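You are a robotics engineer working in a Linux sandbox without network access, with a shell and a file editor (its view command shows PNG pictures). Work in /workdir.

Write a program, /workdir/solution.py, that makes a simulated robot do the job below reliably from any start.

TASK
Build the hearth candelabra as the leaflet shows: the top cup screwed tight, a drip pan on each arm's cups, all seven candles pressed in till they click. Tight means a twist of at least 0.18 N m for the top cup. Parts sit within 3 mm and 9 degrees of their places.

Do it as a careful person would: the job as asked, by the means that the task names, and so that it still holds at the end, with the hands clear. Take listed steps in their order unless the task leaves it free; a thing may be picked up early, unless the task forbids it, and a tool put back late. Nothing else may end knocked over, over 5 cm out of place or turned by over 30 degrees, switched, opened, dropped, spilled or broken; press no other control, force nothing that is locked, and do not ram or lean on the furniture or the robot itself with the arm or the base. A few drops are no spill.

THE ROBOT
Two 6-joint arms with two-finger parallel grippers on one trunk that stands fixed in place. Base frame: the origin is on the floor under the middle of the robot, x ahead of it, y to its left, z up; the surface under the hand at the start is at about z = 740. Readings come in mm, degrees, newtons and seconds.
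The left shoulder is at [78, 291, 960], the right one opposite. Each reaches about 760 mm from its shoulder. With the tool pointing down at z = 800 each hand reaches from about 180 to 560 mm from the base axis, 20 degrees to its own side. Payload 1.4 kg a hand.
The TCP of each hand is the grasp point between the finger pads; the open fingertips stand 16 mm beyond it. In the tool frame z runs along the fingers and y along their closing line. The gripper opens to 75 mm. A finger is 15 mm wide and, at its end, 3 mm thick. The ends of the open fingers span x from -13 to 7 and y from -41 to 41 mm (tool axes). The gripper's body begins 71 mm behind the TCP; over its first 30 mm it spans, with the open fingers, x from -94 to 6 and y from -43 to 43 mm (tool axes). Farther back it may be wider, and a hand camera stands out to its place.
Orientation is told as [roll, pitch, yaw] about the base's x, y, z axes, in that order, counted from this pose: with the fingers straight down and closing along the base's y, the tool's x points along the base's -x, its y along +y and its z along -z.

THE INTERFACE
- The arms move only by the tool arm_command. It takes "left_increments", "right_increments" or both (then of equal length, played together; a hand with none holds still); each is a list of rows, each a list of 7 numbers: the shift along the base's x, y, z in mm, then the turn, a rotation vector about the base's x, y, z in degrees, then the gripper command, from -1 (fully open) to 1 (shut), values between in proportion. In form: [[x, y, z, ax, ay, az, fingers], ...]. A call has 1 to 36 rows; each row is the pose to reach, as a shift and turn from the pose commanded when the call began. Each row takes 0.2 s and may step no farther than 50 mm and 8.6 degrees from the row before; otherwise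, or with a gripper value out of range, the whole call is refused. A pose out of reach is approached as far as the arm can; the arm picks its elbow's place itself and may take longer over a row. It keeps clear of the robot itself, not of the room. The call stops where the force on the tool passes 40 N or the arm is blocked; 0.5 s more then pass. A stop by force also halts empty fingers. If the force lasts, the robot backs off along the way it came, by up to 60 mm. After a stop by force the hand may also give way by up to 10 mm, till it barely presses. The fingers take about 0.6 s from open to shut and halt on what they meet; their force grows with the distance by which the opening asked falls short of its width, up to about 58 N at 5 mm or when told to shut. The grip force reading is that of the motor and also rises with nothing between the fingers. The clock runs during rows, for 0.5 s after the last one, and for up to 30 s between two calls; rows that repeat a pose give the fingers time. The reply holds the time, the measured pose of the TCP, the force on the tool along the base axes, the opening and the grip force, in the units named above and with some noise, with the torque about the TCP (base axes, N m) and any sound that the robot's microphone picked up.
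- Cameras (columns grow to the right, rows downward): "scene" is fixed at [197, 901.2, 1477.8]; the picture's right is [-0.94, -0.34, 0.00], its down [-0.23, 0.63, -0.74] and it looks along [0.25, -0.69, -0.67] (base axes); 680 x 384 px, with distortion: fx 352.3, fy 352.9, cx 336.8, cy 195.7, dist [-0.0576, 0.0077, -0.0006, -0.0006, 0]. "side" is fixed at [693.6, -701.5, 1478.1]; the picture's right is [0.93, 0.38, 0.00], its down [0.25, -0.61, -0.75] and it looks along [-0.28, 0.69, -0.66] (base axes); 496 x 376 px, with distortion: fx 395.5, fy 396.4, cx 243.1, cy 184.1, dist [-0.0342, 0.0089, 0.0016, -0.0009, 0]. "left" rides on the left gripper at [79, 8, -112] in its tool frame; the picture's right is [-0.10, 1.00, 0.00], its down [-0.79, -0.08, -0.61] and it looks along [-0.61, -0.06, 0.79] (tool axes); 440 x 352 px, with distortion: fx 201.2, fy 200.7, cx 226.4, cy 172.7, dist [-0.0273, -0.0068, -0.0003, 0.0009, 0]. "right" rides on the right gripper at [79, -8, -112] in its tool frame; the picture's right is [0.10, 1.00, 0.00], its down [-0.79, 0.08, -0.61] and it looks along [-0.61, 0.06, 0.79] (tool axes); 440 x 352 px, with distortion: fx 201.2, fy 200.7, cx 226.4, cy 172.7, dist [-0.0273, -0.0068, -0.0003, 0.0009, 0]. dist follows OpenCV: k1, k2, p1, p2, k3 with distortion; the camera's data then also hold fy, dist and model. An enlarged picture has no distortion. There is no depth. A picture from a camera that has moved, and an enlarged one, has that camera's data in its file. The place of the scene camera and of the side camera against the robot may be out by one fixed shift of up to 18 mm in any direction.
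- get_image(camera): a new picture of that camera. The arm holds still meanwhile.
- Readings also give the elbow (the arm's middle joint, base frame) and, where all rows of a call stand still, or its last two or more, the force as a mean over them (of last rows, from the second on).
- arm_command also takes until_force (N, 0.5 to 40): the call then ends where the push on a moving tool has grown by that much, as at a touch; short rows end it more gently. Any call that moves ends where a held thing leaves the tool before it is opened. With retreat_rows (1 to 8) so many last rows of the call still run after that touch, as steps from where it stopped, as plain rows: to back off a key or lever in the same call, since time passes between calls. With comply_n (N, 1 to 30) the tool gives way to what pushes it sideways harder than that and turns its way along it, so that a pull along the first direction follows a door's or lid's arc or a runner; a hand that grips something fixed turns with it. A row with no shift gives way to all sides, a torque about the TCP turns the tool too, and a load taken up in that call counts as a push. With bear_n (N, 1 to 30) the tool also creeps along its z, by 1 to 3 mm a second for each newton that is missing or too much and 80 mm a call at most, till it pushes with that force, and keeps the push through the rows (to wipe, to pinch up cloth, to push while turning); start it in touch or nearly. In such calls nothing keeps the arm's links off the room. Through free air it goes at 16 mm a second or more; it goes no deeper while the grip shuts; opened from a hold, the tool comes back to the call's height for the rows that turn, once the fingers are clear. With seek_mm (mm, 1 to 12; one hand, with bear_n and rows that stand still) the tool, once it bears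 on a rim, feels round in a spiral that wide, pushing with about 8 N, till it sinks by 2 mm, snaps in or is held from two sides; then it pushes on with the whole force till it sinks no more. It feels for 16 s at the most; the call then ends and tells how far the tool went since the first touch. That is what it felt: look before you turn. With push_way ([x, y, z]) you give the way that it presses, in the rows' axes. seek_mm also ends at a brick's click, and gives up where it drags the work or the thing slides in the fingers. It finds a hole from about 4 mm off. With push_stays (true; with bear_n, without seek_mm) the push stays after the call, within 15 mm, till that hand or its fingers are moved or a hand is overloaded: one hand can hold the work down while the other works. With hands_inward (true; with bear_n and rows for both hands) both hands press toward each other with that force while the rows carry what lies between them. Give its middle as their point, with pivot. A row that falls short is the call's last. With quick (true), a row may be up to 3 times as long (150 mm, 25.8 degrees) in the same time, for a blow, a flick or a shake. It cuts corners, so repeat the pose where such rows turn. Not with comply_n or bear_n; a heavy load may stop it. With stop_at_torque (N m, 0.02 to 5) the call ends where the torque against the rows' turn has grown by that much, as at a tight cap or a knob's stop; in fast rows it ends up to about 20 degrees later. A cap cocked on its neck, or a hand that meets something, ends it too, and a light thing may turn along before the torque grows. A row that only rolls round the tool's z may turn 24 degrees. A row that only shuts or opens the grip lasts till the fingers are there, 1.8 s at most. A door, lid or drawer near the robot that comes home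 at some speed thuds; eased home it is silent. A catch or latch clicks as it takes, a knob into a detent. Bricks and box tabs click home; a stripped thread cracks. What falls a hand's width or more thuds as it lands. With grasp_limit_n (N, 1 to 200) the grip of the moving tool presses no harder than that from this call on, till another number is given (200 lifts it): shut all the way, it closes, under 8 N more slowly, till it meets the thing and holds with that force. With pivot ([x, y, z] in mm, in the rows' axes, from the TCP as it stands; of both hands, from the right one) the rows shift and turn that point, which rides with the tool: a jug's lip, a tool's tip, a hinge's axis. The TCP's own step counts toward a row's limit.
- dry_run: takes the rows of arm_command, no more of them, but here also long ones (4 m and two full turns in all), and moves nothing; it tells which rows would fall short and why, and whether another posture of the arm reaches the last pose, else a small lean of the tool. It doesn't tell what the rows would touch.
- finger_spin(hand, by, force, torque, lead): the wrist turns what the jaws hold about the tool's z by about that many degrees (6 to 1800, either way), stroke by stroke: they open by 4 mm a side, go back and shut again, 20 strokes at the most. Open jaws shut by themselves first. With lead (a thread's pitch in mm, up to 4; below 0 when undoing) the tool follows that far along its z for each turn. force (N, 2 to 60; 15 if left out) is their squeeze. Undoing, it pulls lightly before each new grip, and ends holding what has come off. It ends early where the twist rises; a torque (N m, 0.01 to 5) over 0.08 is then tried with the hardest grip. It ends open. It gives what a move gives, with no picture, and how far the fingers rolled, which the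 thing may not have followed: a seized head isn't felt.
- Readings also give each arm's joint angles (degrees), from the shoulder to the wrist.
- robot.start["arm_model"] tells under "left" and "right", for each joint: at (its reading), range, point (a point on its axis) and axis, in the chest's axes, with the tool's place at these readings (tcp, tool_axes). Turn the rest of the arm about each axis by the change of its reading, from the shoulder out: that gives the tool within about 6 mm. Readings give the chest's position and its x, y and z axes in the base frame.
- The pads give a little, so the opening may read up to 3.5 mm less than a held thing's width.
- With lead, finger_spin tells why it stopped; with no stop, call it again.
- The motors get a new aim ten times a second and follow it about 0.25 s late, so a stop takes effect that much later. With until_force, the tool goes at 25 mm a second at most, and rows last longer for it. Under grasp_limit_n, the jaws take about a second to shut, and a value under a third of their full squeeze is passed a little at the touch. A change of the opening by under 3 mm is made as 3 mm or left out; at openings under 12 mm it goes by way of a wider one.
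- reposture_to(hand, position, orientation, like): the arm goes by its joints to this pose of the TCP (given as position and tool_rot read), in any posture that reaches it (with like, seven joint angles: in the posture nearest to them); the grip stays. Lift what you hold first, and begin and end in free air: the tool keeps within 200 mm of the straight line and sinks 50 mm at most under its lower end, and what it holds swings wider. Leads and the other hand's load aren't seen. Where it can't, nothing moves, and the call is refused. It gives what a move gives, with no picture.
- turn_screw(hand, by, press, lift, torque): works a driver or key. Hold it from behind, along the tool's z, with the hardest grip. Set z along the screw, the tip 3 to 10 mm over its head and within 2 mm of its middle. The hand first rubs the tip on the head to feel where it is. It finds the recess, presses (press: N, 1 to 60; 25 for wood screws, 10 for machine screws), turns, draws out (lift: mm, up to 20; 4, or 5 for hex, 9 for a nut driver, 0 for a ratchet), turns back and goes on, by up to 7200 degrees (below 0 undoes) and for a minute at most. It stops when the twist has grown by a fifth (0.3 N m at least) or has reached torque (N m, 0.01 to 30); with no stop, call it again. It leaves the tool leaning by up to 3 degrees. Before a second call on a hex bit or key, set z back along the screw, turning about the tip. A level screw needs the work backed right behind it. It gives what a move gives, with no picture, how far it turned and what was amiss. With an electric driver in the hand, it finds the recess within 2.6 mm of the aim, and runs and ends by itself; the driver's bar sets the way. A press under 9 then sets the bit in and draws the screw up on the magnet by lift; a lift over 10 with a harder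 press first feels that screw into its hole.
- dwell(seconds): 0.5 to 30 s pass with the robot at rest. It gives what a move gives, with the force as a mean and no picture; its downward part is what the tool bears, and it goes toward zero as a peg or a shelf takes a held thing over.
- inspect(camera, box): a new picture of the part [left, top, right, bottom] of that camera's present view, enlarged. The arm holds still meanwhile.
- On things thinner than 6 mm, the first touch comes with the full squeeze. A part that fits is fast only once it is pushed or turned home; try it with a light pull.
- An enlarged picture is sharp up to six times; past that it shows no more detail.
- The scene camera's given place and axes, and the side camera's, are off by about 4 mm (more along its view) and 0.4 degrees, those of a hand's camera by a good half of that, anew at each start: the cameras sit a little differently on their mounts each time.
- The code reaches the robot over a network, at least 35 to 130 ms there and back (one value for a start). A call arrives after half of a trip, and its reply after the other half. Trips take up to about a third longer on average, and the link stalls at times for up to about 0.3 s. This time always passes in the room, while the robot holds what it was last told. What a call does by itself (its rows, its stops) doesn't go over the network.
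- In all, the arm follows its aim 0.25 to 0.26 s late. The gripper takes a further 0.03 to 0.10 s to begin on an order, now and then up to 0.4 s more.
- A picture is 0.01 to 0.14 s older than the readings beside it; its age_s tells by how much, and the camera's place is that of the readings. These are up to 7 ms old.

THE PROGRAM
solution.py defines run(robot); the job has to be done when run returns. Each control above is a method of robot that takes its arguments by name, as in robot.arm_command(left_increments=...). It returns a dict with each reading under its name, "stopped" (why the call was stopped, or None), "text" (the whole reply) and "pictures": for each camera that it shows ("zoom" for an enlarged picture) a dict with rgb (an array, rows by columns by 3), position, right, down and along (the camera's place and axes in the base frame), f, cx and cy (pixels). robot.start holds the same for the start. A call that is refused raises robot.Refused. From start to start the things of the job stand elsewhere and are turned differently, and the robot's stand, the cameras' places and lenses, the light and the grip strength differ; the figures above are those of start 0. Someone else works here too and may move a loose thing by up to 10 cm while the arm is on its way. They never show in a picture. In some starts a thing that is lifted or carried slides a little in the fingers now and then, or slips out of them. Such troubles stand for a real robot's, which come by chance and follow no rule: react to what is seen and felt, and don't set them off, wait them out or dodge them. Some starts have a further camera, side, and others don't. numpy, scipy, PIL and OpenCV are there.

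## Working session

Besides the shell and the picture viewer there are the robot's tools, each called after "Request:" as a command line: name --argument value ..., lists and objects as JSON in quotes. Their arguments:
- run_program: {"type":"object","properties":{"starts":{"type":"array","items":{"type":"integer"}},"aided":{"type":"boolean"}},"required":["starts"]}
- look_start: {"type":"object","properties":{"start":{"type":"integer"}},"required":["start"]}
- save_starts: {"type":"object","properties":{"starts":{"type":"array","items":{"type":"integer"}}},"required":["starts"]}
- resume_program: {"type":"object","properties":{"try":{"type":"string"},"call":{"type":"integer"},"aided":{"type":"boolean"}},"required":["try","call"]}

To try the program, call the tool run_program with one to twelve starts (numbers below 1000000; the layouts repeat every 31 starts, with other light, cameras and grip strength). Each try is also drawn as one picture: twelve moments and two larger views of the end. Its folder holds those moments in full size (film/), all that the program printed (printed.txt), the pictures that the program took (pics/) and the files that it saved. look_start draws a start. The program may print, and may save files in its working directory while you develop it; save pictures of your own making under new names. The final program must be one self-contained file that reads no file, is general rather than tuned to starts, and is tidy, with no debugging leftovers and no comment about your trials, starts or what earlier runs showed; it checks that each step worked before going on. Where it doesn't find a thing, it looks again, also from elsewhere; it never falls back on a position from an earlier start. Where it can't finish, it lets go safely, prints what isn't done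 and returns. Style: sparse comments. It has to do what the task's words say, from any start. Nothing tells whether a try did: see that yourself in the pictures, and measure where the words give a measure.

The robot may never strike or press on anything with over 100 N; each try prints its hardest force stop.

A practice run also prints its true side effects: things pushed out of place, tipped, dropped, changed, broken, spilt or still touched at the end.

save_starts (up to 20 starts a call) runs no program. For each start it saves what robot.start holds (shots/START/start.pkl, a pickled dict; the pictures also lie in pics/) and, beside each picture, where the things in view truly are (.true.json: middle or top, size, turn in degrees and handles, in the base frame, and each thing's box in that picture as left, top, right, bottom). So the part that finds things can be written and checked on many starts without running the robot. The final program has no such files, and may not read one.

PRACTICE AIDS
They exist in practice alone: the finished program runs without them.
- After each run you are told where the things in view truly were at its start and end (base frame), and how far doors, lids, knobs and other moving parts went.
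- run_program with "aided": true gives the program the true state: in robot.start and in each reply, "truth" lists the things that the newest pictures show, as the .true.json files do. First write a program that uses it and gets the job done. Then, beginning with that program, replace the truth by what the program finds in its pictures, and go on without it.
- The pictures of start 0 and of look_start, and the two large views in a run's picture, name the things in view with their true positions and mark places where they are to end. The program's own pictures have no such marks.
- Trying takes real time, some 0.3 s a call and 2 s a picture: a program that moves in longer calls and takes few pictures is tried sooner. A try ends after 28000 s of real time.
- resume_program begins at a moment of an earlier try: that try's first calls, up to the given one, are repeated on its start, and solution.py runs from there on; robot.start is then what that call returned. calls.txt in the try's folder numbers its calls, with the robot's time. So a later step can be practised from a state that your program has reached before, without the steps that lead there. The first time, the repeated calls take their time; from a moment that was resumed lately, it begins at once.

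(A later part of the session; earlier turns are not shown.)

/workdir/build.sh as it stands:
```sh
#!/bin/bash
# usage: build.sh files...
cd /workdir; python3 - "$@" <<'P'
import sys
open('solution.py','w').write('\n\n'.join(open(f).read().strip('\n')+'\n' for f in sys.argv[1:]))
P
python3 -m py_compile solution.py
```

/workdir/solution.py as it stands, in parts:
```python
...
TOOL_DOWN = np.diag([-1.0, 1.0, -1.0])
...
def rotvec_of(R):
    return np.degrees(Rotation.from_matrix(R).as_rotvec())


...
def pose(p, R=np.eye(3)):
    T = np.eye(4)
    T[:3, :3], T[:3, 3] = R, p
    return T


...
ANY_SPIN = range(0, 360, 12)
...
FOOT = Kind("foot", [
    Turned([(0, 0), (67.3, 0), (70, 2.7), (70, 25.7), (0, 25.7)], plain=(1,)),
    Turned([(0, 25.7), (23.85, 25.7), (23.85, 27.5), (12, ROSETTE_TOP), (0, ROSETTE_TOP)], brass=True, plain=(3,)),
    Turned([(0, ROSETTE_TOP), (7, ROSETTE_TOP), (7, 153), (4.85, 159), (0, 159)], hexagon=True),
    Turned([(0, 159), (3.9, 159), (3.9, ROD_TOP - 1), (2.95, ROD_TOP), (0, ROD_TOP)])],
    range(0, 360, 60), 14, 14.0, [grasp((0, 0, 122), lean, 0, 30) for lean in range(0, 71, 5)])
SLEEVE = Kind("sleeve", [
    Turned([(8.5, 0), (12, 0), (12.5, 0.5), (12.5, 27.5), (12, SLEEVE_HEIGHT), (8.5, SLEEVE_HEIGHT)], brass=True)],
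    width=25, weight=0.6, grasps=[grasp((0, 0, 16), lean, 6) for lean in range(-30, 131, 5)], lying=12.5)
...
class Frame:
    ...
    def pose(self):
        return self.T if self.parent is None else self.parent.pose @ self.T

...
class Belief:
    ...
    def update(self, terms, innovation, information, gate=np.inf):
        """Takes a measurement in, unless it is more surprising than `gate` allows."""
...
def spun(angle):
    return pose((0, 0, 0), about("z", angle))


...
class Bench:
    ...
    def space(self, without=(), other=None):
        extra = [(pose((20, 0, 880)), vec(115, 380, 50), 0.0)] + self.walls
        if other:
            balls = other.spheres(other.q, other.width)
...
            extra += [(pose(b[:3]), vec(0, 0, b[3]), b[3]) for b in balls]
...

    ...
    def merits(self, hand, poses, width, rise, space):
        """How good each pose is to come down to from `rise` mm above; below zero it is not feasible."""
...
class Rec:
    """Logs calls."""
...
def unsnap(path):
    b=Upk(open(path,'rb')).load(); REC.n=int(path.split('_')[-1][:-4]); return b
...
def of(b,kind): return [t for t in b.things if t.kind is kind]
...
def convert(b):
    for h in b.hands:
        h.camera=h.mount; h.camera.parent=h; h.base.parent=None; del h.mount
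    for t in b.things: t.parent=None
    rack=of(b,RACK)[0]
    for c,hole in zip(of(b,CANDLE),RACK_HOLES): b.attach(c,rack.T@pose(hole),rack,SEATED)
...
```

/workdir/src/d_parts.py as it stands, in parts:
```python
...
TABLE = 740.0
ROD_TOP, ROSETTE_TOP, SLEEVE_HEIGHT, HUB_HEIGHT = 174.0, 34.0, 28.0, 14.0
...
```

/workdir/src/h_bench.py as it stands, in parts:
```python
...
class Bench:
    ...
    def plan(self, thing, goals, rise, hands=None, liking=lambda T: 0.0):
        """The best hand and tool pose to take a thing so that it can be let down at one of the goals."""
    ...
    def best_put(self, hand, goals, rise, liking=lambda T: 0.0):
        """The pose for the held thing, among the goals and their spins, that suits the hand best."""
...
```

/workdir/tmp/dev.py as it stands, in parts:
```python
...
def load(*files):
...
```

```bash
cd /workdir && cat src/h_bench.py exp/dev_base.py exp/e8.py tmp/fake.py
```

```text
# ---------------------------------------------------------------- looking, planning and carrying

ON_TABLE = vec(10, 10, 0.15, 0.1, 0.1, 5)
IN_HAND = vec(2, 0.5, 2, 1.5, 3, 1.5)
SEATED = vec(0.5, 0.5, 0.5, 1.2, 1.2, 2)


class Trouble(Exception):
    """A step did not go as it should."""


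def spun(angle):
    return pose((0, 0, 0), about("z", angle))


def against(frame, other, point):
    """How the errors of each block move a point of one frame against another frame."""
    return frame.errors(point) + [(block, -J) for block, J in other.errors(point)]


class Bench:
    """Both hands and what is known of the things on the table."""

    def __init__(self, robot):
        self.belief = Belief()
        self.hands = [Hand(robot, self.belief, side) for side in SIDE]
        self.things, self.walls = [], []

    def add(self, kind, T, parent=None, sigma=ON_TABLE):
        self.things.append(Thing(kind))
        self.attach(self.things[-1], T, parent, sigma)
        return self.things[-1]

    def attach(self, thing, T, parent=None, sigma=ON_TABLE):
        thing.T, thing.parent = T if parent is None else inv(parent.pose) @ T, parent
        self.belief.doubt(thing, sigma)

    def other(self, hand):
        return self.hands[hand is self.hands[0]]

    def space(self, without=(), other=None):
        extra = [(pose((20, 0, 880)), vec(115, 380, 50), 0.0)] + self.walls
        if other:
            balls = other.spheres(other.q, other.width)
            balls = np.r_[balls[balls[:, 3] > 20], [[*apply(other.pose, (-35, 0, -35)), 68]]]
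            extra += [(pose(b[:3]), vec(0, 0, b[3]), b[3]) for b in balls]
        return Space([t for t in self.things if t.parent not in self.hands and t not in without], extra)

    # -- seeing

    def blockers(self, hand, pic, thing=None):
        near = [t for t in self.things if t is not thing and pic.sees(apply(t.pose, t.kind.skin), -20).any()]
        return [(gripper_solids(round(hand.width)), hand.pose)] + [(t.kind.solids, t.pose) for t in near]

    def believe(self, hand, terms, T, pivot, fit):
        ray = apply(T, pivot) - hand.camera.pose[:3, 3]
        floor = np.diag(vec(0.1, 0.1, 0.1, 0.25, 0.25, 0.25) ** 2)
        floor[:3, :3] += np.outer(ray, ray) * 0.003 ** 2
        information = np.linalg.solve(np.eye(6) + fit.information @ floor, fit.information)
        return self.belief.update(terms, twist_to(T, pivot, fit.T), information, gate=45)

    def measure(self, hand, thing, around=None, size=30.0, least=0.42):
        """Looks closely at a thing, or at the piece of it round a point of its own; False if it isn't there."""
        T, skin = thing.pose, thing.kind.skin
        if around is not None:
            skin = skin[np.linalg.norm(skin - around, axis=1) < size]
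        pivot = (skin.min(0) + skin.max(0)) / 2
        terms = against(thing, hand.camera, apply(T, pivot))
        spread = self.belief.spread(terms)
        pic = hand.zoom(apply(T, skin), 3 + 2 * math.sqrt(spread.diagonal()[:3].max()))
        if pic is None:
            return False
        fit = locate(pic, thing.kind.solids, T, pivot, spread, self.blockers(hand, pic, thing), thing.kind.round)
        return fit.support > least and self.believe(hand, terms, T, pivot, fit)

    def calibrate(self, hand):
        """Finds the camera's place on the gripper from the outline of the open fingers."""
        T, pivot = hand.pose, vec(0, 0, 0)
        terms = against(hand, hand.camera, T[:3, 3])
        pic = hand.zoom(apply(T, [(6, -42, 16), (6, 42, 16), (6, -50, -25), (6, 50, -25)]), 4)
        fit = locate(pic, gripper_solids(75), T, pivot, self.belief.spread(terms))
        return fit.support > 0.5 and self.believe(hand, terms, T, pivot, fit)

    # -- moving

    def travel(self, hand, T, margin=25.0):
        goal = hand.joints(T)
        if joint_margin(goal) < 0:
            raise Trouble("a pose is out of reach")
        for room in (margin, margin / 2):
            nodes = route(hand, goal, self.space(other=self.other(hand)), room)
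            if nodes is not None:
                break
        else:
            raise Trouble("there is no free way")
        path = []
        for a, b in zip(nodes, nodes[1:]):
            steps = between(a, b, 30)
            path += [(a + steps[0]) / 2] + steps[:-1] + [b + (a - b) / len(steps) * k for k in (0.5, 0.15, 0)]
        if not hand.follow(path):
            raise Trouble("the arm met something on its way")

    def merits(self, hand, poses, width, rise, space):
        """How good each pose is to come down to from `rise` mm above; below zero it is not feasible."""
        merits, spheres, kept = np.full(len(poses), -1.0), [], []
        for i, T in enumerate(poses):
            qs = []
            for lift in (0, rise, rise / 2):
                qs.append(hand.joints(shifted(T, UP * lift)))
                if joint_margin(qs[-1]) < 3:
                    break
            else:
                merits[i] = min(min(map(joint_margin, qs)) / 12, 1) - 0.001 * abs(qs[0][5]) - 0.003 * abs(qs[0][4])
                spheres.append([hand.spheres(q, width) for q in qs])
                kept.append(i)
        if kept:
            gaps = space.clearance(np.array(spheres), TABLE - 4).min(1)
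            merits[kept] = np.where(gaps < 2.5, -1, 1 + merits[kept] + 2 * np.sqrt(np.clip(gaps / 10, 0, 1)))
        return merits

    def takes(self, hand, thing, G):
        """The tool's poses for a grasp at each spin of the part, kept clear of the table."""
        tips = gripper_spheres(hand.side, round(thing.kind.width + 16))[:12, :3]
        poses = [thing.pose @ spun(angle) @ G for angle in thing.kind.spins]
        lacks = [max(0, TABLE + 2.5 - apply(T, tips)[:, 2].min()) for T in poses]
        return [shifted(T, UP * lack) for T, lack in zip(poses, lacks) if lack < 5]

    def plan(self, thing, goals, rise, hands=None, liking=lambda T: 0.0):
        """The best hand and tool pose to take a thing so that it can be let down at one of the goals."""
        best = (0, None, None)
        width = thing.kind.width + 16
        here, there = self.space(), self.space([thing])
        for hand in hands or self.hands:
            for G in thing.kind.grasps:
                takes = self.takes(hand, thing, G)
                first = self.merits(hand, takes, width, 40, here)
                if first.max(initial=-1) < 0:
                    continue
                puts = [goal @ spun(angle) @ G for goal in goals for angle in thing.kind.spins]
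                second = self.merits(hand, puts, width, rise, there)
                if second.max() > 0:
                    k = np.argmax([m + liking(T) if m > 0 else -9 for m, T in zip(second, puts)])
                    merit = 9 + first.max() + second[k] + liking(puts[k])
                    best = max(best, (merit, hand, takes[first.argmax()]), key=lambda item: item[0])
        return best[1:]

    def best_put(self, hand, goals, rise, liking=lambda T: 0.0):
        """The pose for the held thing, among the goals and their spins, that suits the hand best."""
        thing = hand.held
        places = [goal @ spun(angle) for goal in goals for angle in thing.kind.spins]
        puts = [place @ inv(thing.T) for place in places]
        merits = self.merits(hand, puts, thing.kind.width + 16, rise, self.space())
        if merits.max() < 0:
            raise Trouble(f"the {thing.kind.name} can't be put down as it is held")
        return places[np.argmax([m + liking(T) if m > 0 else -9 for m, T in zip(merits, puts)])]

    def pick(self, hand, thing, T, lift=40.0):
        kind = thing.kind
        hand.opening = 75.0
        self.travel(hand, shifted(T, UP * 40))
        grip = inv(thing.pose) @ T
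        if thing.parent is None:
            self.belief.doubt(thing, ON_TABLE * [0.2, 0.2, 1, 1, 1, 0.3], 1.0)
        if not self.measure(hand, thing):
            raise Trouble(f"the {kind.name} isn't where it was")
        T = thing.pose @ grip
        hand.opening = kind.width + 16
        hand.settle(shifted(T, UP * 25))
        hand.slide(T, 4)
        if np.linalg.norm(hand.pose[:3, 3] - T[:3, 3]) > 1.5:
            hand.settle(T, 1.5)
        hand.fingers(0)
        if not kind.width - 5 < hand.width < kind.width + 3:
            raise Trouble(f"the {kind.name} isn't in the fingers")
        self.attach(thing, thing.pose, hand, IN_HAND)
        thing.T[1, 3] -= apply(thing.T, kind.middle)[1]
        hand.held = thing
        hand.slide(shifted(hand.pose, UP * lift), 5)

    def let_go(self, hand, T, parent=None, sigma=ON_TABLE):
        thing, hand.held = hand.held, None
        self.attach(thing, T, parent, sigma)
        hand.send([hand.q] * 3)
        hand.fingers(thing.kind.width + 16)

    def park(self, hand):
        T = tool_pose((250, 520 * SIDE[hand.side], TABLE + 250), 35 * SIDE[hand.side], 15)
        if np.linalg.norm(hand.pose[:3, 3] - T[:3, 3]) > 30:
            self.travel(hand, T)

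    def bring(self, thing, goals, rise, hands=None, liking=lambda T: 0.0):
        """Takes a thing and holds it `rise` mm above the best of the goals; gives the hand and that goal."""
        hand, T = self.plan(thing, goals, rise, hands, liking)
        if hand is None:
            raise Trouble(f"there is no way to take the {thing.kind.name}")
        self.park(self.other(hand))
        self.pick(hand, thing, T)
        self.measure(hand, thing)
        place = self.best_put(hand, goals, rise, liking)
        self.travel(hand, shifted(place, UP * rise) @ inv(thing.T))
        return hand, place

    def move(self, thing, goals, hands=None):
        """Puts a thing down elsewhere on the table."""
        hand, place = self.bring(thing, goals, 30, hands)
        T = place @ inv(thing.T)
        hand.settle(shifted(T, UP * 15), 2)
        hand.slide(shifted(T, -UP * 1.5), 3)
        self.let_go(hand, shifted(place, (thing.pose - place)[:3, 3] * [1, 1, 0]))
        hand.slide(shifted(hand.pose, UP * 40))
        return self.measure(hand, thing)

    def aim(self, hand, holder, hover, around, tolerance=0.8):
        """Brings the held thing to a pose on the holder, by looking at both."""
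        thing = hand.held
        for attempt in range(6):
            hand.settle(holder.pose @ hover @ inv(thing.T), 0.8, 2)
            seen = self.measure(hand, holder, *around)
            if attempt == 0:
                self.measure(hand, thing, (0, 0, 0), 60)
            error = twist_to(holder.pose @ hover, np.zeros(3), thing.pose)
            say("  aim", error)
            if seen and np.linalg.norm(error[:2]) < tolerance and np.linalg.norm(error[3:]) < 1.5:
                return

    def lower(self, hand, holder, place, step):
        """Slides the held thing down to a pose on the holder; gives how far it stays above."""
        hand.slide(holder.pose @ place @ inv(hand.held.T), step)
        return (hand.held.pose - holder.pose @ place)[2, 3]

    def thread(self, thing, foot, seat):
        """Slides a sleeve or an arm down the rod to its seat."""
        height = seat[2, 3]
        goals = [foot.pose @ shifted(seat, UP * gap) for gap in (0, 15, 30, 45) if height + gap < 147]
        hand, T = self.plan(thing, goals, 0, None, lambda T: -T[2, 3] / 15)
        self.park(self.other(hand))
        self.pick(hand, thing, T)
        self.measure(hand, thing)
        place = inv(foot.pose) @ self.best_put(hand, goals, 0, lambda T: -T[2, 3] / 15)
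        say("place", place[:3, 3], "held", thing.T[:3, 3], rotvec_of(thing.T[:3, :3] @ TOOL_DOWN))

        def level(z):
            return shifted(place, UP * (z - place[2, 3]))

        self.travel(hand, foot.pose @ level(ROD_TOP + 22) @ inv(thing.T))
        hand.settle(foot.pose @ level(ROD_TOP + 22) @ inv(thing.T), 3)
        self.measure(hand, foot)
        self.measure(hand, foot, (0, 0, 150), 30)
        self.aim(hand, foot, level(ROD_TOP + 6), ())
        for z in (164, 143, place[2, 3] - 1):
            say("short by", self.lower(hand, foot, level(z), 2 if z > 140 else 4))
        self.let_go(hand, foot.pose @ level(height), foot, SEATED)
        hand.slide(shifted(hand.pose, UP * (ROD_TOP + 22 - place[2, 3])))
        self.measure(hand, thing)
        say("seated", thing.T[:3, 3], rotvec_of(thing.T[:3, :3]))
import pickle, traceback, time, io, os
np.set_printoptions(precision=2, suppress=True, linewidth=170)
class Rec:
    """Logs calls."""
    def __init__(s, robot):
        s.r=robot; s.start=robot.start; s.Refused=robot.Refused; s.calls=[]; s.notes=[]; s.n=0; s.truth=robot.start.get('truth'); s.fits=[]; s.t=robot.start.get('t',0)
    def __getattr__(s, name):
        if name.startswith('__'): raise AttributeError(name)
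        def call(**k):
            s.n+=1
            r=getattr(s.r,name)(**k)
            if r.get('truth'): s.truth=r['truth']
            s.t=r.get('t',s.t)
            s.calls.append((s.n,name,k,{a:({c:{x:y for x,y in p.items() if x!='rgb'} for c,p in b.items()} if a=='pictures' and b else b) for a,b in r.items()}))
            if r.get('stopped'): say('STOP',name,r['stopped'])
            snd=[l for l in r.get('text','').split('\n') if 'sound' in l.lower() or 'heard' in l.lower()]
            if snd: say('SOUND',snd)
            return r
        return call
REC=None
def say(*a):
    REC.notes.append(f'[{REC.n} {REC.t:.0f}s] '+' '.join(('%.2f'%x if isinstance(x,float) else str(x)) for x in a))
_locate=locate
def locate(pic,solids,T,pivot,spread,blockers=(),is_round=False):
    f=_locate(pic,solids,T,pivot,spread,blockers,is_round)
    name=next((k.name for k in globals().values() if isinstance(k,Kind) and k.solids is solids),None) or next((k.name for k in ARMS if k.solids is solids),'gripper')
    d=twist_to(T,pivot,f.T)
    say('  fit',name,'sup %.2f n %d'%(f.support,f.count),'d',d.round(1),'sd',np.sqrt(spread.diagonal()).round(1))
    REC.fits.append(dict(n=REC.n,name=name,cam=pic.T.copy(),T0=T.copy(),T=f.T.copy(),support=f.support,pivot=pivot,spread=spread,blockers=[(next((k.name for k in KINDS_ALL if k.solids is s),None) or ('g',round(2*abs(s[1].corners[0,1]))),w.copy()) for s,w in blockers]))
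    return f
KINDS_ALL=[k for k in list(globals().values()) if isinstance(k,Kind)]+ARMS
_upd=Belief.update
def upd(s,*a,**k):
    ok=_upd(s,*a,**k)
    if not ok: say('  GATED')
    return ok
Belief.update=upd
class Pk(pickle.Pickler):
    def persistent_id(s,o):
        if isinstance(o,Rec): return 'robot'
        if isinstance(o,Kind): return 'kind:'+o.name
        if isinstance(o,type) and o.__name__ in globals() and globals()[o.__name__] is o and o.__module__==Kind.__module__: return 'class:'+o.__name__
    def reducer_override(s,o):
        if type(o).__module__==Kind.__module__ and not isinstance(o,type) and hasattr(o,'__dict__') and not callable(o):
            return object.__new__,(type(o),),o.__dict__
        return NotImplemented
class Upk(pickle.Unpickler):
    def persistent_load(s,k):
        if k=='robot': return REC
        if k.startswith('kind:'): return next(x for x in KINDS_ALL if x.name==k[5:])
        return globals()[k[6:]]
def snap(b,tag=''):
    with open(f'snap_{REC.n}.pkl','wb') as f: Pk(f).dump(b)
    say('SNAP',REC.n,tag)
def unsnap(path):
    b=Upk(open(path,'rb')).load(); REC.n=int(path.split('_')[-1][:-4]); return b
def from_truth(b,start):
    import json,glob
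    seen={}
    for f in glob.glob(f'/workdir/shots/{start%31}/pics/*.true.json'):
        for t in json.load(open(f))['things']: seen[(t['name'],tuple(t['centre']))]=t
    K={'candelabra foot':FOOT,'brass sleeve':SLEEVE,'drip pan':PAN,'top cup':CUP,'long iron arm':ARMS[0],'medium iron arm':ARMS[1],'short iron arm':ARMS[2]}
    cs=[]
    for t in seen.values():
        x,y,z=t['centre']; R=about('z',t['yaw'])
        if t['name']=='top cup': R=R@about('y',90); b.add(CUP,pose(vec(x,y,TABLE+15.7)-R[:,2]*20.5,R))
        elif t['name'] in K: b.add(K[t['name']],pose((x,y,TABLE),R))
        elif t['name']=='dinner candle': cs.append((vec(x,y,TABLE),R))
    p,R=max(cs,key=lambda c:c[0][1]); rack=b.add(RACK,pose(p,R)@pose((78,26,0)))
    for h in RACK_HOLES[:7]: b.add(CANDLE,rack.T@pose(h),rack,SEATED)
def of(b,kind): return [t for t in b.things if t.kind is kind]
def err(h,T): return twist_to(T,np.zeros(3),h.pose).round(1)
def force(h): return np.array(h.reply[h.side+'_contact_force'])
def truth(name): return [(t['centre'],t['yaw'],t['tilt']) for t in REC.truth if t['name']==name] if isinstance(REC.truth,list) else [(t['centre'],t['yaw'],t['tilt']) for t in REC.truth['things'] if t['name']==name]
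def run(robot):
    global REC
    REC=Rec(robot); t0=time.time()
    try: main(REC)
    except Exception: say(traceback.format_exc()[-900:]); print(REC.notes[-1][-500:])
    finally:
        open('notes.txt','w').write('\n'.join(REC.notes)+'\n'); pickle.dump((REC.calls,REC.fits),open('log.pkl','wb')); print('calls',REC.n,'real',int(time.time()-t0),'cpu',int(time.process_time()))

def at(b,kind,x,y): return min(of(b,kind),key=lambda t:np.hypot(t.middle[0]-x,t.middle[1]-y))
def shot(robot,name=None,P=None,span=110,cam='side',start=0):
    if P is None: robot.get_image(camera=cam)
    else:
        pic=Picture(pickle.load(open(f'/workdir/shots/{start}/start.pkl','rb'))['pictures'][cam]); u=pic.project(np.array(P,float)); s=span*pic.scale(np.array(P,float))
        robot.inspect(camera=cam,box=[float(v) for v in (u[0]-s,u[1]-s*.75,u[0]+s,u[1]+s*.75)])
    if name: say('TRUTH',name,truth(name))
def traced(cls,*names):
    for name in names:
        def wrap_(f,name=name):
            def g(s,*a,**k):
                r=f(s,*a,**k)
                T=next((x for x in a if isinstance(x,np.ndarray) and x.shape==(4,4)),None); h=s if isinstance(s,Hand) else next((x for x in a if isinstance(x,Hand)),None)
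                say('   ',name,h.side[0] if h else '',*([T[:3,3].round(0),'err',err(h,T),'F',force(h).round(0)] if T is not None and h else [x for x in a if isinstance(x,(int,float))]),*(['w',h.width] if name=='fingers' else []))
                return r
            return g
        setattr(cls,name,wrap_(getattr(cls,name)))
traced(Hand,'slide','settle','fingers'); traced(Bench,'travel')
def convert(b):
    for h in b.hands:
        h.camera=h.mount; h.camera.parent=h; h.base.parent=None; del h.mount
    for t in b.things: t.parent=None
    rack=of(b,RACK)[0]
    for c,hole in zip(of(b,CANDLE),RACK_HOLES): b.attach(c,rack.T@pose(hole),rack,SEATED)
def main(robot):
    b=unsnap('/workdir/runs/010_start0/snap_141.pkl'); convert(b); L,R=b.hands
    foot=of(b,FOOT)[0]; z=ROSETTE_TOP
    for i,(s,arm) in enumerate(zip(of(b,SLEEVE),ARMS)):
        say('SLEEVE',i); b.thread(s,foot,pose((0,0,z))); z+=28
        shot(robot,'brass sleeve',foot.middle); snap(b)
        say('ARM',i); b.thread(of(b,arm)[0],foot,pose((0,0,z),about('z',60*i+60))); z+=14
        shot(robot,arm.name.replace(' ',' iron '),foot.middle); say(truth('candelabra foot')); snap(b)
    b.park(L)
"""A crude offline robot: kinematics only, to catch plain errors before a real run."""
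import pickle,sys,numpy as np,os,traceback
from scipy.spatial.transform import Rotation
os.makedirs('/tmp/fake',exist_ok=True); os.chdir('/tmp/fake')
g={'__name__':'sol'}; exec(compile(open('/workdir/solution.py').read(),'solution.py','exec'),g)
class R:
    class Refused(Exception): pass
    def __init__(s,n):
        s.start=pickle.load(open(f'/workdir/shots/{n}/start.pkl','rb')); s.state={k:v for k,v in s.start.items() if k!='pictures'}; s.T={h:g['reading'](s.start,h) for h in g['SIDE']}
    def reply(s):
        for h,T in s.T.items():
            s.state[h+'_position']=list(T[:3,3]); s.state[h+'_tool_rot']=list(Rotation.from_matrix(T[:3,:3]@g['TOOL_DOWN']).as_euler('xyz',degrees=True))
        return dict(s.state,stopped=None,text='')
    def arm_command(s,**k):
        for h in s.T:
            if h+'_increments' in k:
                r=k[h+'_increments'][-1]; s.T[h]=g['pose'](s.T[h][:3,3]+r[:3],g['turn'](r[3:6])@s.T[h][:3,:3]); s.state[h+'_gripper_width']=(1-r[6])*37.5
        return s.reply()
    def reposture_to(s,**k): return s.reply()
    dwell=finger_spin=reposture_to
    def get_image(s,camera): return {'pictures':{camera:s.start['pictures'][camera]}}
    def inspect(s,camera,box): return {'pictures':{'zoom':s.start['pictures'][camera]}}
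g['run'](R(int(sys.argv[1]) if len(sys.argv)>1 else 0))
```

View /workdir/start0/pics/000_side.png

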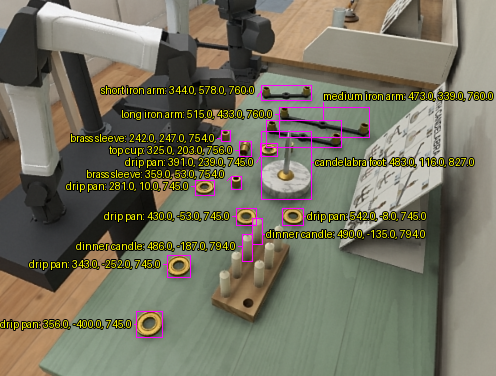

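```bash
cd /workdir && cat tmp/fits.py tmp/cal.py tmp/c1.py tmp/dev.py tmp/sheet.py tmp/calls.py tmp/truth.py; ls runs; cat runs/010_start0/notes.txt | tail -30; python3 -c "
import json
d=json.load(open('shots/0/pics/000_side.true.json'))
for t in d['things']: print(t['name'],t['centre'],t.get('size'),t['yaw'],t['tilt'])
"
```

```text
"""fits.py RUN n1 n2 ... | name : draws logged fits"""
from dev import *
load('src/a_geom.py','src/b_shapes.py','src/c_vision.py','src/d_parts.py')
KINDS={k.name:k for k in [v for v in list(globals().values()) if isinstance(v,Kind)]+ARMS}
def rundir(a): return sorted(glob.glob(f'/workdir/runs/{a}*'))[0] if not os.path.isdir(a) else a
def getfits(run):
    calls,fits=pickle.load(open(run+'/log.pkl','rb')); first=calls[0][0]
    return calls,fits
def picof(run,f):
    pic=Picture(readpic(picmap(run)[f['n']])); pic.T=f['cam']; return pic
@functools.lru_cache(None)
def picmap(run):
    calls,_=getfits(run); ns=[c[0] for c in calls if c[1] in('inspect','get_image')]
    fs=sorted((f for f in glob.glob(run+'/pics/*.png') if not os.path.basename(f).startswith('000')),key=lambda f:int(os.path.basename(f).split('_')[0]))
    return dict(zip(ns[::-1],fs[::-1]))
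def solids_of(n): return KINDS[n].solids if n in KINDS else gripper_solids(75 if n=='gripper' else n[1])
def blockers_of(f): return [(solids_of(n),w) for n,w in f['blockers']]
if __name__=='__main__':
    run=rundir(sys.argv[1]); calls,fits=getfits(run)
    sel=[f for f in fits if str(f['n']) in sys.argv[2:] or f['name'] in sys.argv[2:] or (sys.argv[2]=='bad' and f['support']<.5)][:12]
    k=1.5 if len(sel)<=4 else 1.2 if len(sel)<=6 else 1
    sheet([draw(picof(run,f),[(solids_of(f['name']),f['T'])],k,blockers_of(f)) for f in sel],2 if len(sel)<=4 else 3 if len(sel)<=9 else 4,labels=['%d %s %.2f'%(f['n'],f['name'],f['support']) for f in sel])
"""dimension calibration from logged fits"""
from fits import *
def gather(runs,name,least=.3,test=lambda f,pic:True):
    obs=[]
    for r in runs:
        run=rundir(r); _,fits=getfits(run)
        for f in fits:
            if f['name']==name and f['support']>least:
                pic=picof(run,f)
                if test(f,pic): obs.append(dict(f,pic=pic,bl=blockers_of(f),run=r))
    return obs
def calib(obs,model,D,keys,reaches=(6,5,4,3,3,2,2,1.5,1.5),inflate=1.0,start='T'):
    D=dict(D); keys=keys.split()
    for o in obs: o['C']=o[start]
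    for reach in reaches:
        M=model(**D); Mk=[model(**{**D,k:D[k]+1e-4}) for k in keys]
        H=np.eye(len(keys))*.5; g=np.zeros(len(keys)); sup=[]
        for o in obs:
            pic=o['pic']; S=np.linalg.inv(o['spread']*inflate+np.eye(6)*.01)
            f=refine(pic,M,o['C'],o['pivot'],o['T0'],S,o['bl'],(reach,reach)); T=o['C']=f.T; sup.append(f.support)
            eye=apply(inv(T),pic.eye); step=4/pic.scale(apply(T,o['pivot']))
            al=lambda m:np.concatenate([e for s in m for e in s.edges(eye,step)])
            E=al(M); ok=pic.sees(apply(T,E[:,:3]))&~hidden(E[:,:3],eye,M)
            for a,b in o['bl']: ok&=~hidden(apply(T,E[:,:3]),pic.eye,a,b)
            if ok.sum()<20: continue
            P,uv,n=in_picture(pic,E[ok],T); off,clear=edge_offsets(pic,uv,n,reach); Jd=[]
            for m in Mk:
                e=al(m); Jd.append(((pic.project(apply(T,e[ok,:3]))-uv)*n).sum(1)/1e-4 if len(e)==len(E) else 0*off)
            Jd=np.array(Jd).T; Jd[np.abs(Jd)>100]=0
            depth=(P-pic.eye)@pic.T[:3,2]; pull=np.c_[n*pic.f,-(n*(uv-pic.centre)).sum(1)]/depth[:,None]@pic.T[:3,:3].T
            J=np.c_[pull,np.radians(np.cross(P-apply(T,o['pivot']),pull))]
            w=clear/(1+(off/(reach*.6))**2)**2/reach**2
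            A=J.T@(J*w[:,None])+S; B=J.T@(Jd*w[:,None]); K=np.linalg.solve(A,B)
            H+=Jd.T@(Jd*w[:,None])-B.T@K; g+=Jd.T@(w*off)-K.T@(J.T@(w*off)+S@twist_to(T,o['pivot'],o['T0']))
        for k,v in zip(keys,np.linalg.solve(H,g)): D[k]+=1.3*v
    print(' '.join('%s=%.2f(%.2f)'%(k,D[k],s) for k,s in zip(keys,np.sqrt(np.diag(np.linalg.inv(H))))),'support',np.array(sup))
    print('along view',np.array([twist_to(o['T0'],o['pivot'],o['C'])[:3]@unit(apply(o['C'],o['pivot'])-o['pic'].eye) for o in obs]).round(1))
    return D
def show(obs,M,k=1.5,cols=2): sheet([draw(o['pic'],[(M,o['C'])],k,o['bl']) for o in obs],cols,labels=[o['n'] for o in obs])
from cal import *
def foot(R=70,c0=1.5,h=25,c=2,o=24,oh=1.5,rz=33,a=7,z0=153,z1=159,t=5,s=3.8,top=174,sc=1.2):
    return [Turned([(0,0),(R-c0,0),(R,c0),(R,h-c),(R-c,h),(0,h)]),Turned([(0,h),(o,h),(o,h+oh),(12,rz),(0,rz)],plain=(3,)),
     Turned([(0,rz),(a,rz),(a,z0),(t,z1),(0,z1)],hexagon=True),Turned([(0,z1),(s,z1),(s,top-sc),(s-sc,top),(0,top)])]
import inspect
D={k:v.default for k,v in inspect.signature(foot).parameters.items()}
obs=gather(['009','010'],'foot')
D=calib(obs,foot,D,'c0 h c o oh rz a z0 z1 t s sc',reaches=(10,8,8,6,6,5,4,3,3,2,2,1.5,1.5),start='T0')
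show([obs[i] for i in(2,4,7,8,9,10)],foot(**D),1.3,3)
import sys,pickle,glob,os,time
sys.path.insert(0,'/workdir/tmp')
from sheet import sheet
def load(*files):
    g=sys._getframe(1).f_globals
    for f in files: exec(compile(open('/workdir/'+f).read(),f,'exec'),g)
    g['np'].set_printoptions(precision=2,suppress=True,linewidth=170)
    def draw(pic,items,k=1.5,blockers=()):
        cv2=g['cv2'];np=g['np']
        im=cv2.resize(pic.rgb,None,fx=k,fy=k,interpolation=cv2.INTER_CUBIC)
        for n,(solids,T) in enumerate(items):
            E=g['visible_edges'](pic,solids,T,blockers,7/k)
            for u in pic.project(g['apply'](T,E[:,:3])):
                cv2.circle(im,tuple(int(round(v*16)) for v in (u+.5)*k-.5),12,[(255,0,0),(0,255,255),(255,0,255)][n%3],-1,cv2.LINE_AA,4)
        return im
    g['draw']=draw
def lastrun(start=None):
    return sorted(glob.glob('/workdir/runs/*'+(f'_start{start}' if start is not None else '')),key=os.path.getmtime)[-1]
def readpic(path):
    import json,cv2
    d=json.load(open(path.replace('.png','.json'))); d['rgb']=cv2.imread(path)[...,::-1].copy(); return d
import sys,cv2,numpy as np
def sheet(ims,cols,out='/workdir/tmp/a.png',size=None,labels=None):
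    if size is None: size=(max(i.shape[1] for i in ims),max(i.shape[0] for i in ims))
    L=[]
    for n,i in enumerate(ims):
        k=min(size[0]/i.shape[1],size[1]/i.shape[0])
        j=cv2.resize(i,None,fx=k,fy=k,interpolation=cv2.INTER_CUBIC if k>1 else cv2.INTER_AREA) if abs(k-1)>1e-6 else i
        if j.ndim==2: j=np.dstack([j]*3)
        c=np.zeros((size[1],size[0],3),np.uint8); c[:j.shape[0],:j.shape[1]]=j[:size[1],:size[0]]
        if labels: cv2.putText(c,str(labels[n]),(3,14),0,0.45,(255,255,0),1,cv2.LINE_AA)
        L.append(c)
    while len(L)%cols: L.append(np.zeros_like(L[0]))
    cv2.imwrite(out,np.vstack([np.hstack(L[i:i+cols]) for i in range(0,len(L),cols)])[...,::-1])
from fits import *
run=rundir(sys.argv[1]); calls,fits=getfits(run); a,b=int(sys.argv[2]),int(sys.argv[3])
for n,name,k,r in calls:
    if a<=n<=b and 't' in r and 'left_position' in r:
        h='left' if 'left_increments' in k or k.get('hand')=='left' else 'right'
        rows=k.get(h+'_increments',[[0]*7])
        T=pose(r[h+'_position'],Rotation.from_euler('xyz',r[h+'_tool_rot'],degrees=True).as_matrix()@TOOL_DOWN)
        print(n,name[:6],h[0],len(rows),np.array(rows[-1][:3]).round(1),'p',r[h+'_position'],'q',joints_for(h,T).round(1),'F',r[h+'_contact_force'],'w',r[h+'_gripper_width'],r['stopped'] or '',{x:y for x,y in k.items() if 'incr' not in x and x!='quick'} or '')
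import json,glob,pickle
def things(s):
    out={}
    for f in glob.glob(f'/workdir/shots/{s}/pics/*.true.json'):
        for t in json.load(open(f))['things']:
            out[(t['name'],tuple(t['centre']))]=t
    return list(out.values())
if __name__=='__main__':
  for s in range(31):
    T=things(s)
    d=pickle.load(open(f'/workdir/shots/{s}/start.pkl','rb'))
    g=lambda n:[t for t in T if t['name']==n]
    f=lambda n,y=False:' '.join('(%d,%d%s)'%(t['centre'][0],t['centre'][1],(',%d'%t['yaw']) if y else '') for t in g(n))
    print(s,'z',g('candelabra foot')[0]['foot_top_z'],'F',f('candelabra foot',1),'L',f('long iron arm',1),'M',f('medium iron arm',1),'S',f('short iron arm',1),'cup',f('top cup',1),g('top cup')[0]['tilt'],'sl',f('brass sleeve'),[t['tilt'] for t in g('brass sleeve')])
    print('    pans',f('drip pan'),'cand',f('dinner candle',1))
    print('    ',set(t['name'] for t in T)-{'candelabra foot','long iron arm','medium iron arm','short iron arm','top cup','brass sleeve','drip pan','dinner candle'} or '',d['left_position'],d['right_position'],d['chest position'])
003_start9
004_start0
005_start0
005_start31
006_start0
006_start31
007_start0
008_start0
009_start0
010_start0
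011_start0
011_start5
012_start0
[45 77s]   fit sleeve sup 0.78 n 412 d [ 0.7  0.6  0.  -0.1  0.3  0. ] sd [2.9 2.8 1.5 0.3 0.4 5. ]
[53 101s]   fit sleeve sup 0.83 n 368 d [ 0.2 -0.1 -0.1 -0.1  0.3 -0. ] sd [1.6 1.6 2.  2.4 2.4 1.5]
[61 124s]   fit sleeve sup 0.72 n 360 d [-6.1 -1.5 -0.2  0.2  0.5 -0. ] sd [5.2 4.4 1.4 0.4 0.4 5. ]
[61 124s] now at [248.23 369.37 754.  ]
[61 124s] MOVE drip pan
[64 136s]   fit drip pan sup 0.89 n 853 d [-6.2 -3.   0.9 -0.1 -0.2  0. ] sd [3.6 3.7 2.2 0.5 0.5 5.1]
[72 160s]   fit drip pan sup 0.83 n 937 d [-0.1 -0.   0.3 -0.1 -0.1 -0. ] sd [1.2 1.8 2.  2.7 2.  1.5]
[81 186s]   fit drip pan sup 0.83 n 788 d [-3.6  0.7 -0.7 -0.1 -0.  -0. ] sd [5.1 4.  1.2 0.3 0.4 5. ]
[81 186s] now at [ 328.47 -324.54  744.99]
[81 186s] MOVE drip pan
[84 197s]   fit drip pan sup 0.80 n 884 d [-1.5  1.4  1.9 -0.1 -0.2 -0. ] sd [2.9 2.8 1.7 0.4 0.4 5.2]
[93 224s]   fit drip pan sup 0.82 n 954 d [ 0.4  0.5  0.8 -0.1 -0.1  0. ] sd [1.5 1.4 2.  2.3 2.4 1.5]
[100 244s]   fit drip pan sup 0.85 n 819 d [-1.5  2.1  1.6 -0.1 -0.2 -0. ] sd [4.5 3.9 1.7 0.4 0.4 5. ]
[100 244s] now at [ 418.8  -468.33  745.01]
[100 244s] MOVE drip pan
[103 255s]   fit drip pan sup 0.82 n 839 d [ 1.  -0.8 -0.6  0.   0.1  0. ] sd [3.1 2.6 1.2 0.3 0.4 5.2]
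[111 278s]   fit drip pan sup 0.81 n 912 d [ 0.6 -0.  -0.5  0.2  0.1  0. ] sd [2.  0.6 2.  1.5 3.  1.5]
[118 296s]   fit drip pan sup 0.84 n 823 d [-4.5 -4.3  1.3  0.3  0.2  0. ] sd [4.3 4.  1.2 0.4 0.4 5. ]
[118 296s] now at [247.9  467.02 745.02]
[118 296s] MOVE foot
[121 307s]   fit foot sup 0.67 n 619 d [-0.3  0.5  2.8 -0.1 -0.  -0. ] sd [2.8 2.8 1.6 0.4 0.4 1.7]
[131 339s]   fit foot sup 0.75 n 533 d [ 0.1 -0.2  2.1 -0.   0.  -0.3] sd [5.  2.3 2.  1.5 3.  1.5]
[140 363s]   fit foot sup 0.69 n 578 d [-3.2  1.7  2.5 -0.3 -0.1 -0.1] sd [4.  3.9 1.4 0.4 0.4 5. ]
[140 363s] now at [357.72  41.89 827.03] 59.89
[141 363s] TRUTH candelabra foot [([354.0, 42.0, 827.0], 60.0, 0)]
[141 363s] SNAP 141 
[146 379s]   fit foot sup 0.38 n 317 d [ 0.2  0.3  0.5 -0.1  0.1 -0.2] sd [1.8 1.7 1.6 0.3 0.3 1.2]
[149 387s]   fit foot sup 0.41 n 292 d [-0.7 -0.5  0.4  0.   0.1 -0.4] sd [1.8 2.  1.8 0.4 0.3 1.2]
[152 396s]   fit foot sup 0.41 n 355 d [ 0.3  0.2  4.2 -0.4  0.3 -0.6] sd [2.1 1.9 1.5 0.3 0.4 1.2]
[157 414s]   fit foot sup 0.35 n 317 d [-0.3 -0.4  3.7 -0.5 -0.1 -0.2] sd [1.9 1.9 2.  0.4 0.4 1.2]
candelabra foot [483.0, 116.0, 827.0] [140.0, 140.0, 174.0] 91.0 0
brass sleeve [242.0, 247.0, 754.0] [25.0, 25.0, 28.0] 20.0 0
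long iron arm [515.0, 433.0, 760.0] [306.0, 36.0, 40.0] 0.0 0
brass sleeve [450.0, 263.0, 754.0] [25.0, 25.0, 28.0] 71.0 0
medium iron arm [473.0, 339.0, 760.0] [246.0, 36.0, 40.0] 1.0 0
brass sleeve [359.0, 53.0, 754.0] [25.0, 25.0, 28.0] 158.0 0
short iron arm [344.0, 578.0, 760.0] [186.0, 36.0, 40.0] 23.0 0
drip pan [281.0, 10.0, 745.0] [52.0, 52.0, 10.0] 154.0 0
drip pan [430.0, -53.0, 745.0] [52.0, 52.0, 10.0] 163.0 0
drip pan [343.0, -252.0, 745.0] [52.0, 52.0, 10.0] 151.0 0
drip pan [391.0, 239.0, 745.0] [52.0, 52.0, 10.0] 92.0 0
drip pan [356.0, -400.0, 745.0] [52.0, 52.0, 10.0] 13.0 0
drip pan [542.0, -8.0, 745.0] [52.0, 52.0, 10.0] -50.0 0
top cup [325.0, 203.0, 756.0] [32.0, 32.0, 41.0] -78.0 90
dinner candle [490.0, -135.0, 794.0] [20.0, 20.0, 96.0] -94.0 0
dinner candle [486.0, -187.0, 794.0] [20.0, 20.0, 96.0] -94.0 0
```

```bash
cd /workdir && cat > tmp/d1.py <<'E'
import sys
g={'__name__':'sol'}; exec(compile(open('/workdir/solution.py').read(),'solution.py','exec'),g); globals().update(g)
import pickle
class R:
    Refused=Exception; start=pickle.load(open('/workdir/shots/0/start.pkl','rb'))
g['REC']=Rec(R())
b=unsnap('/workdir/runs/010_start0/snap_141.pkl'); convert(b); L,Rh=b.hands
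for t in b.things: print(t.kind.name,t.pose[:3,3].round(0))
foot=of(b,FOOT)[0]; s=of(b,SLEEVE)[0]
here,there=b.space(),b.space([s])
for G in SLEEVE.grasps[:14]:
    takes=b.takes(L,s,G); m=b.merits(L,takes,41,40,here)
    out=[]
    for gap in (0,15,30,45):
        puts=[foot.pose@pose((0,0,34+gap))@spun(a)@G for a in ANY_SPIN]
        m2=b.merits(L,puts,41,0,there); out.append(m2.max())
    print(rotvec_of(G[:3,:3]@TOOL_DOWN),m.max(initial=-1),np.array(out))
E
python3 tmp/d1.py; cat runs/012_start0/notes.txt
```

```text
foot [358.  42. 740.]
sleeve [242. 247. 740.]
long arm [523. 433. 740.]
sleeve [455. 264. 740.]
medium arm [480. 339. 740.]
sleeve [250. 369. 740.]
short arm [344. 578. 740.]
drip pan [ 329. -325.  740.]
drip pan [ 419. -468.  740.]
drip pan [ 344. -252.  740.]
drip pan [248. 467. 740.]
drip pan [ 357. -400.  740.]
drip pan [544.  -9. 740.]
top cup [326. 226. 756.]
rack [ 510. -216.  740.]
candle [ 491. -136.  746.]
candle [ 543. -141.  746.]
candle [ 487. -188.  746.]
candle [ 538. -192.  746.]
candle [ 482. -240.  746.]
candle [ 534. -244.  746.]
candle [ 478. -292.  746.]
[ 0. 30.  0.] 3.707515022556956 [3.27 3.87 3.87 3.87]
[ 0. 25.  0.] 3.7098687927570997 [3.28 3.89 3.89 3.87]
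[ 0. 20.  0.] 3.7335702265607837 [-1.    3.91  3.9   3.9 ]
[ 0. 15.  0.] 3.7892217625868208 [-1.    3.26  3.31  3.82]
[ 0. 10.  0.] 3.800177458997657 [-1. -1. -1.  3.]
[0. 5. 0.] 3.7919941721738253 [-1. -1. -1. -1.]
[0. 0. 0.] 3.779757171361571 [-1. -1. -1. -1.]
[ 0. -5.  0.] 3.7656780384876263 [-1. -1. -1. -1.]
[  0. -10.   0.] 3.7457293348368106 [-1. -1. -1. -1.]
[  0. -15.   0.] 3.709617370016723 [-1. -1. -1. -1.]
[  0. -20.   0.] 3.6945900079591607 [-1. -1. -1. -1.]
[  0. -25.   0.] 3.658226596957572 [-1. -1. -1. -1.]
[  0. -30.   0.] 3.6248725811229296 [-1. -1. -1. -1.]
[  0. -35.   0.] 3.615461207594218 [-1.   -1.   -1.    3.26]
[141 364s] SLEEVE 0
[142 373s]     travel l [250. 520. 990.] err [ 0.3 -0.4  5.5  0.9 -0.5  0.1] F [ 1. -0.  0.]
[142 373s] Traceback (most recent call last):
  File "solution.py", line 1219, in run
    try: main(REC)
         ~~~~^^^^^
  File "solution.py", line 1254, in main
    say('SLEEVE',i); b.thread(s,foot,pose((0,0,z))); z+=28
                     ~~~~~~~~^^^^^^^^^^^^^^^^^^^^^^
  File "solution.py", line 1121, in thread
    self.pick(hand, thing, T)
    ~~~~~~~~~^^^^^^^^^^^^^^^^
  File "solution.py", line 1043, in pick
    hand.opening = 75.0
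    ^^^^^^^^^^^^
AttributeError: 'NoneType' object has no attribute 'opening' and no __dict__ for setting new attributes
```

```bash
cd /workdir && python3 - <<'E'
p='src/h_bench.py'; s=open(p).read()
s=s.replace("best = (0, None, None)","best = (-np.inf, None, None)").replace("if m > 0 else -9 for","if m > 0 else -np.inf for").replace("merit = 9 + first.max()","merit = first.max()")
open(p,'w').write(s)
E
./build.sh src/[a-h]*.py exp/dev_base.py exp/e8.py && timeout 500 python3 tmp/fake.py; tail -12 /tmp/fake/notes.txt
```

```text
st recent call last):
  File "solution.py", line 1219, in run
    try: main(REC)
         ~~~~^^^^^
  File "solution.py", line 1254, in main
    say('SLEEVE',i); b.thread(s,foot,pose((0,0,z))); z+=28
                     ~~~~~~~~^^^^^^^^^^^^^^^^^^^^^^
  File "solution.py", line 1121, in thread
    self.pick(hand, thing, T)
    ~~~~~~~~~^^^^^^^^^^^^^^^^
  File "solution.py", line 1058, in pick
    raise Trouble(f"the {kind.name} isn't in the fingers")
sol.Trouble: the sleeve isn't in the fingers

calls 152 real 2 cpu 2
    try: main(REC)
         ~~~~^^^^^
  File "solution.py", line 1254, in main
    say('SLEEVE',i); b.thread(s,foot,pose((0,0,z))); z+=28
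                     ~~~~~~~~^^^^^^^^^^^^^^^^^^^^^^
  File "solution.py", line 1121, in thread
    self.pick(hand, thing, T)
    ~~~~~~~~~^^^^^^^^^^^^^^^^
  File "solution.py", line 1058, in pick
    raise Trouble(f"the {kind.name} isn't in the fingers")
sol.Trouble: the sleeve isn't in the fingers
```

Request:
resume_program --try "runs/010_start0" --call 141 --aided true

```text
start 0: the program ran to its end; ended at 397 s after 10 calls; force stops 0; side effects: cd sleeve0 is still touched; picture: runs/013_start0/film.png
truly, at the start (base frame, mm): candelabra foot middle [483.0, 116.0, 827.0], turned 91.0 degrees; brass sleeve middle [242.0, 247.0, 754.0], turned 20.0 degrees; long iron arm middle [515.0, 433.0, 760.0], turned 0.0 degrees; brass sleeve middle [450.0, 263.0, 754.0], turned 71.0 degrees; medium iron arm middle [473.0, 339.0, 760.0], turned 1.0 degrees; brass sleeve middle [359.0, 53.0, 754.0], turned 158.0 degrees; short iron arm middle [344.0, 578.0, 760.0], turned 23.0 degrees; drip pan middle [281.0, 10.0, 745.0], turned 154.0 degrees; drip pan middle [430.0, -53.0, 745.0], turned 163.0 degrees; drip pan middle [343.0, -252.0, 745.0], turned 151.0 degrees; drip pan middle [391.0, 239.0, 745.0], turned 92.0 degrees; drip pan middle [356.0, -400.0, 745.0], turned 13.0 degrees; drip pan middle [542.0, -8.0, 745.0], turned -50.0 degrees; top cup middle [325.0, 203.0, 756.0], turned -78.0 degrees; dinner candle middle [490.0, -135.0, 794.0], turned -94.0 degrees; dinner candle middle [486.0, -187.0, 794.0], turned -94.0 degrees
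truly, at the end (base frame, mm): candelabra foot middle [354.0, 42.0, 827.0], turned 60.0 degrees; brass sleeve middle [246.0, 248.0, 794.0], turned 19.0 degrees; long iron arm middle [515.0, 433.0, 760.0], turned 0.0 degrees; brass sleeve middle [450.0, 263.0, 754.0], turned 71.0 degrees; medium iron arm middle [473.0, 339.0, 760.0], turned 1.0 degrees; brass sleeve middle [242.0, 365.0, 754.0], turned -134.0 degrees; short iron arm middle [344.0, 578.0, 760.0], turned 23.0 degrees; drip pan middle [326.0, -323.0, 745.0], turned 96.0 degrees; drip pan middle [415.0, -466.0, 745.0], turned 96.0 degrees; drip pan middle [343.0, -252.0, 745.0], turned 151.0 degrees; drip pan middle [240.0, 462.0, 745.0], turned 132.0 degrees; drip pan middle [356.0, -400.0, 745.0], turned 13.0 degrees; drip pan middle [542.0, -8.0, 745.0], turned -50.0 degrees; top cup middle [325.0, 203.0, 756.0], turned -78.0 degrees; dinner candle middle [490.0, -135.0, 794.0], turned -94.0 degrees; dinner candle middle [486.0, -187.0, 794.0], turned -94.0 degrees
, line 1254, in main
    say('SLEEVE',i); b.thread(s,foot,pose((0,0,z))); z+=28
                     ~~~~~~~~^^^^^^^^^^^^^^^^^^^^^^
  File "solution.py", line 1129, in thread
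    self.travel(hand, foot.pose @ level(ROD_TOP + 22) @ inv(thing.T))
    ~~~~~~~~~~~^^^^^^^^^^^^^^^^^^^^^^^^^^^^^^^^^^^^^^^^^^^^^^^^^^^^^^
  File "solution.py", line 1235, in g
    r=f(s,*a,**k)
  File "solution.py", line 973, in travel
    raise Trouble("a pose is out of reach")
<run_path>.Trouble: a pose is out of reach

calls 151 real 20 cpu 3
```

```bash
cd /workdir && python3 - <<'E'
p='src/h_bench.py'; s=open(p).read()
s=s.replace('''        for i, T in enumerate(poses):
            qs = []
            for lift in (0, rise, rise / 2):''','''        for i, T in enumerate(poses):
            qs, up = [], rise if rise < TABLE else rise - T[2, 3]
            for lift in (0, up, up / 2):''')
s=s.replace("hand, T = self.plan(thing, goals, 0, None,","top = TABLE + ROD_TOP + 22 + 18\n        hand, T = self.plan(thing, goals, top, None,").replace("self.best_put(hand, goals, 0, lambda","self.best_put(hand, goals, top, lambda")
open(p,'w').write(s)
E
./build.sh src/[a-h]*.py exp/dev_base.py exp/e8.py && timeout 500 python3 tmp/fake.py | tail -3
```

```text
sol.Trouble: the sleeve isn't in the fingers

calls 152 real 2 cpu 2
```

Request:
resume_program --try "runs/010_start0" --call 141 --aided true

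```text
start 0: the program ran to its end; ended at 444 s after 27 calls; force stops 0; side effects: none; picture: runs/014_start0/film.png
truly, at the start (base frame, mm): candelabra foot middle [483.0, 116.0, 827.0], turned 91.0 degrees; brass sleeve middle [242.0, 247.0, 754.0], turned 20.0 degrees; long iron arm middle [515.0, 433.0, 760.0], turned 0.0 degrees; brass sleeve middle [450.0, 263.0, 754.0], turned 71.0 degrees; medium iron arm middle [473.0, 339.0, 760.0], turned 1.0 degrees; brass sleeve middle [359.0, 53.0, 754.0], turned 158.0 degrees; short iron arm middle [344.0, 578.0, 760.0], turned 23.0 degrees; drip pan middle [281.0, 10.0, 745.0], turned 154.0 degrees; drip pan middle [430.0, -53.0, 745.0], turned 163.0 degrees; drip pan middle [343.0, -252.0, 745.0], turned 151.0 degrees; drip pan middle [391.0, 239.0, 745.0], turned 92.0 degrees; drip pan middle [356.0, -400.0, 745.0], turned 13.0 degrees; drip pan middle [542.0, -8.0, 745.0], turned -50.0 degrees; top cup middle [325.0, 203.0, 756.0], turned -78.0 degrees; dinner candle middle [490.0, -135.0, 794.0], turned -94.0 degrees; dinner candle middle [486.0, -187.0, 794.0], turned -94.0 degrees
truly, at the end (base frame, mm): candelabra foot middle [354.0, 42.0, 827.0], turned 60.0 degrees; brass sleeve middle [354.0, 42.0, 790.0], turned 48.0 degrees; long iron arm middle [515.0, 433.0, 760.0], turned 0.0 degrees; brass sleeve middle [450.0, 263.0, 754.0], turned 71.0 degrees; medium iron arm middle [473.0, 339.0, 760.0], turned 1.0 degrees; brass sleeve middle [242.0, 365.0, 754.0], turned -134.0 degrees; short iron arm middle [344.0, 578.0, 760.0], turned 23.0 degrees; drip pan middle [326.0, -323.0, 745.0], turned 96.0 degrees; drip pan middle [415.0, -466.0, 745.0], turned 96.0 degrees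; drip pan middle [343.0, -252.0, 745.0], turned 151.0 degrees; drip pan middle [240.0, 462.0, 745.0], turned 132.0 degrees; drip pan middle [356.0, -400.0, 745.0], turned 13.0 degrees; drip pan middle [542.0, -8.0, 745.0], turned -50.0 degrees; top cup middle [325.0, 203.0, 756.0], turned -78.0 degrees; dinner candle middle [490.0, -135.0, 794.0], turned -94.0 degrees; dinner candle middle [486.0, -187.0, 794.0], turned -94.0 degrees
un
    try: main(REC)
         ~~~~^^^^^
  File "solution.py", line 1257, in main
    say('ARM',i); b.thread(of(b,arm)[0],foot,pose((0,0,z),about('z',60*i+60))); z+=14
                  ~~~~~~~~^^^^^^^^^^^^^^^^^^^^^^^^^^^^^^^^^^^^^^^^^^^^^^^^^^^^
  File "solution.py", line 1122, in thread
    self.pick(hand, thing, T)
    ~~~~~~~~~^^^^^^^^^^^^^^^^
  File "solution.py", line 1049, in pick
    raise Trouble(f"the {kind.name} isn't where it was")
<run_path>.Trouble: the long arm isn't where it was

calls 168 real 58 cpu 4
```

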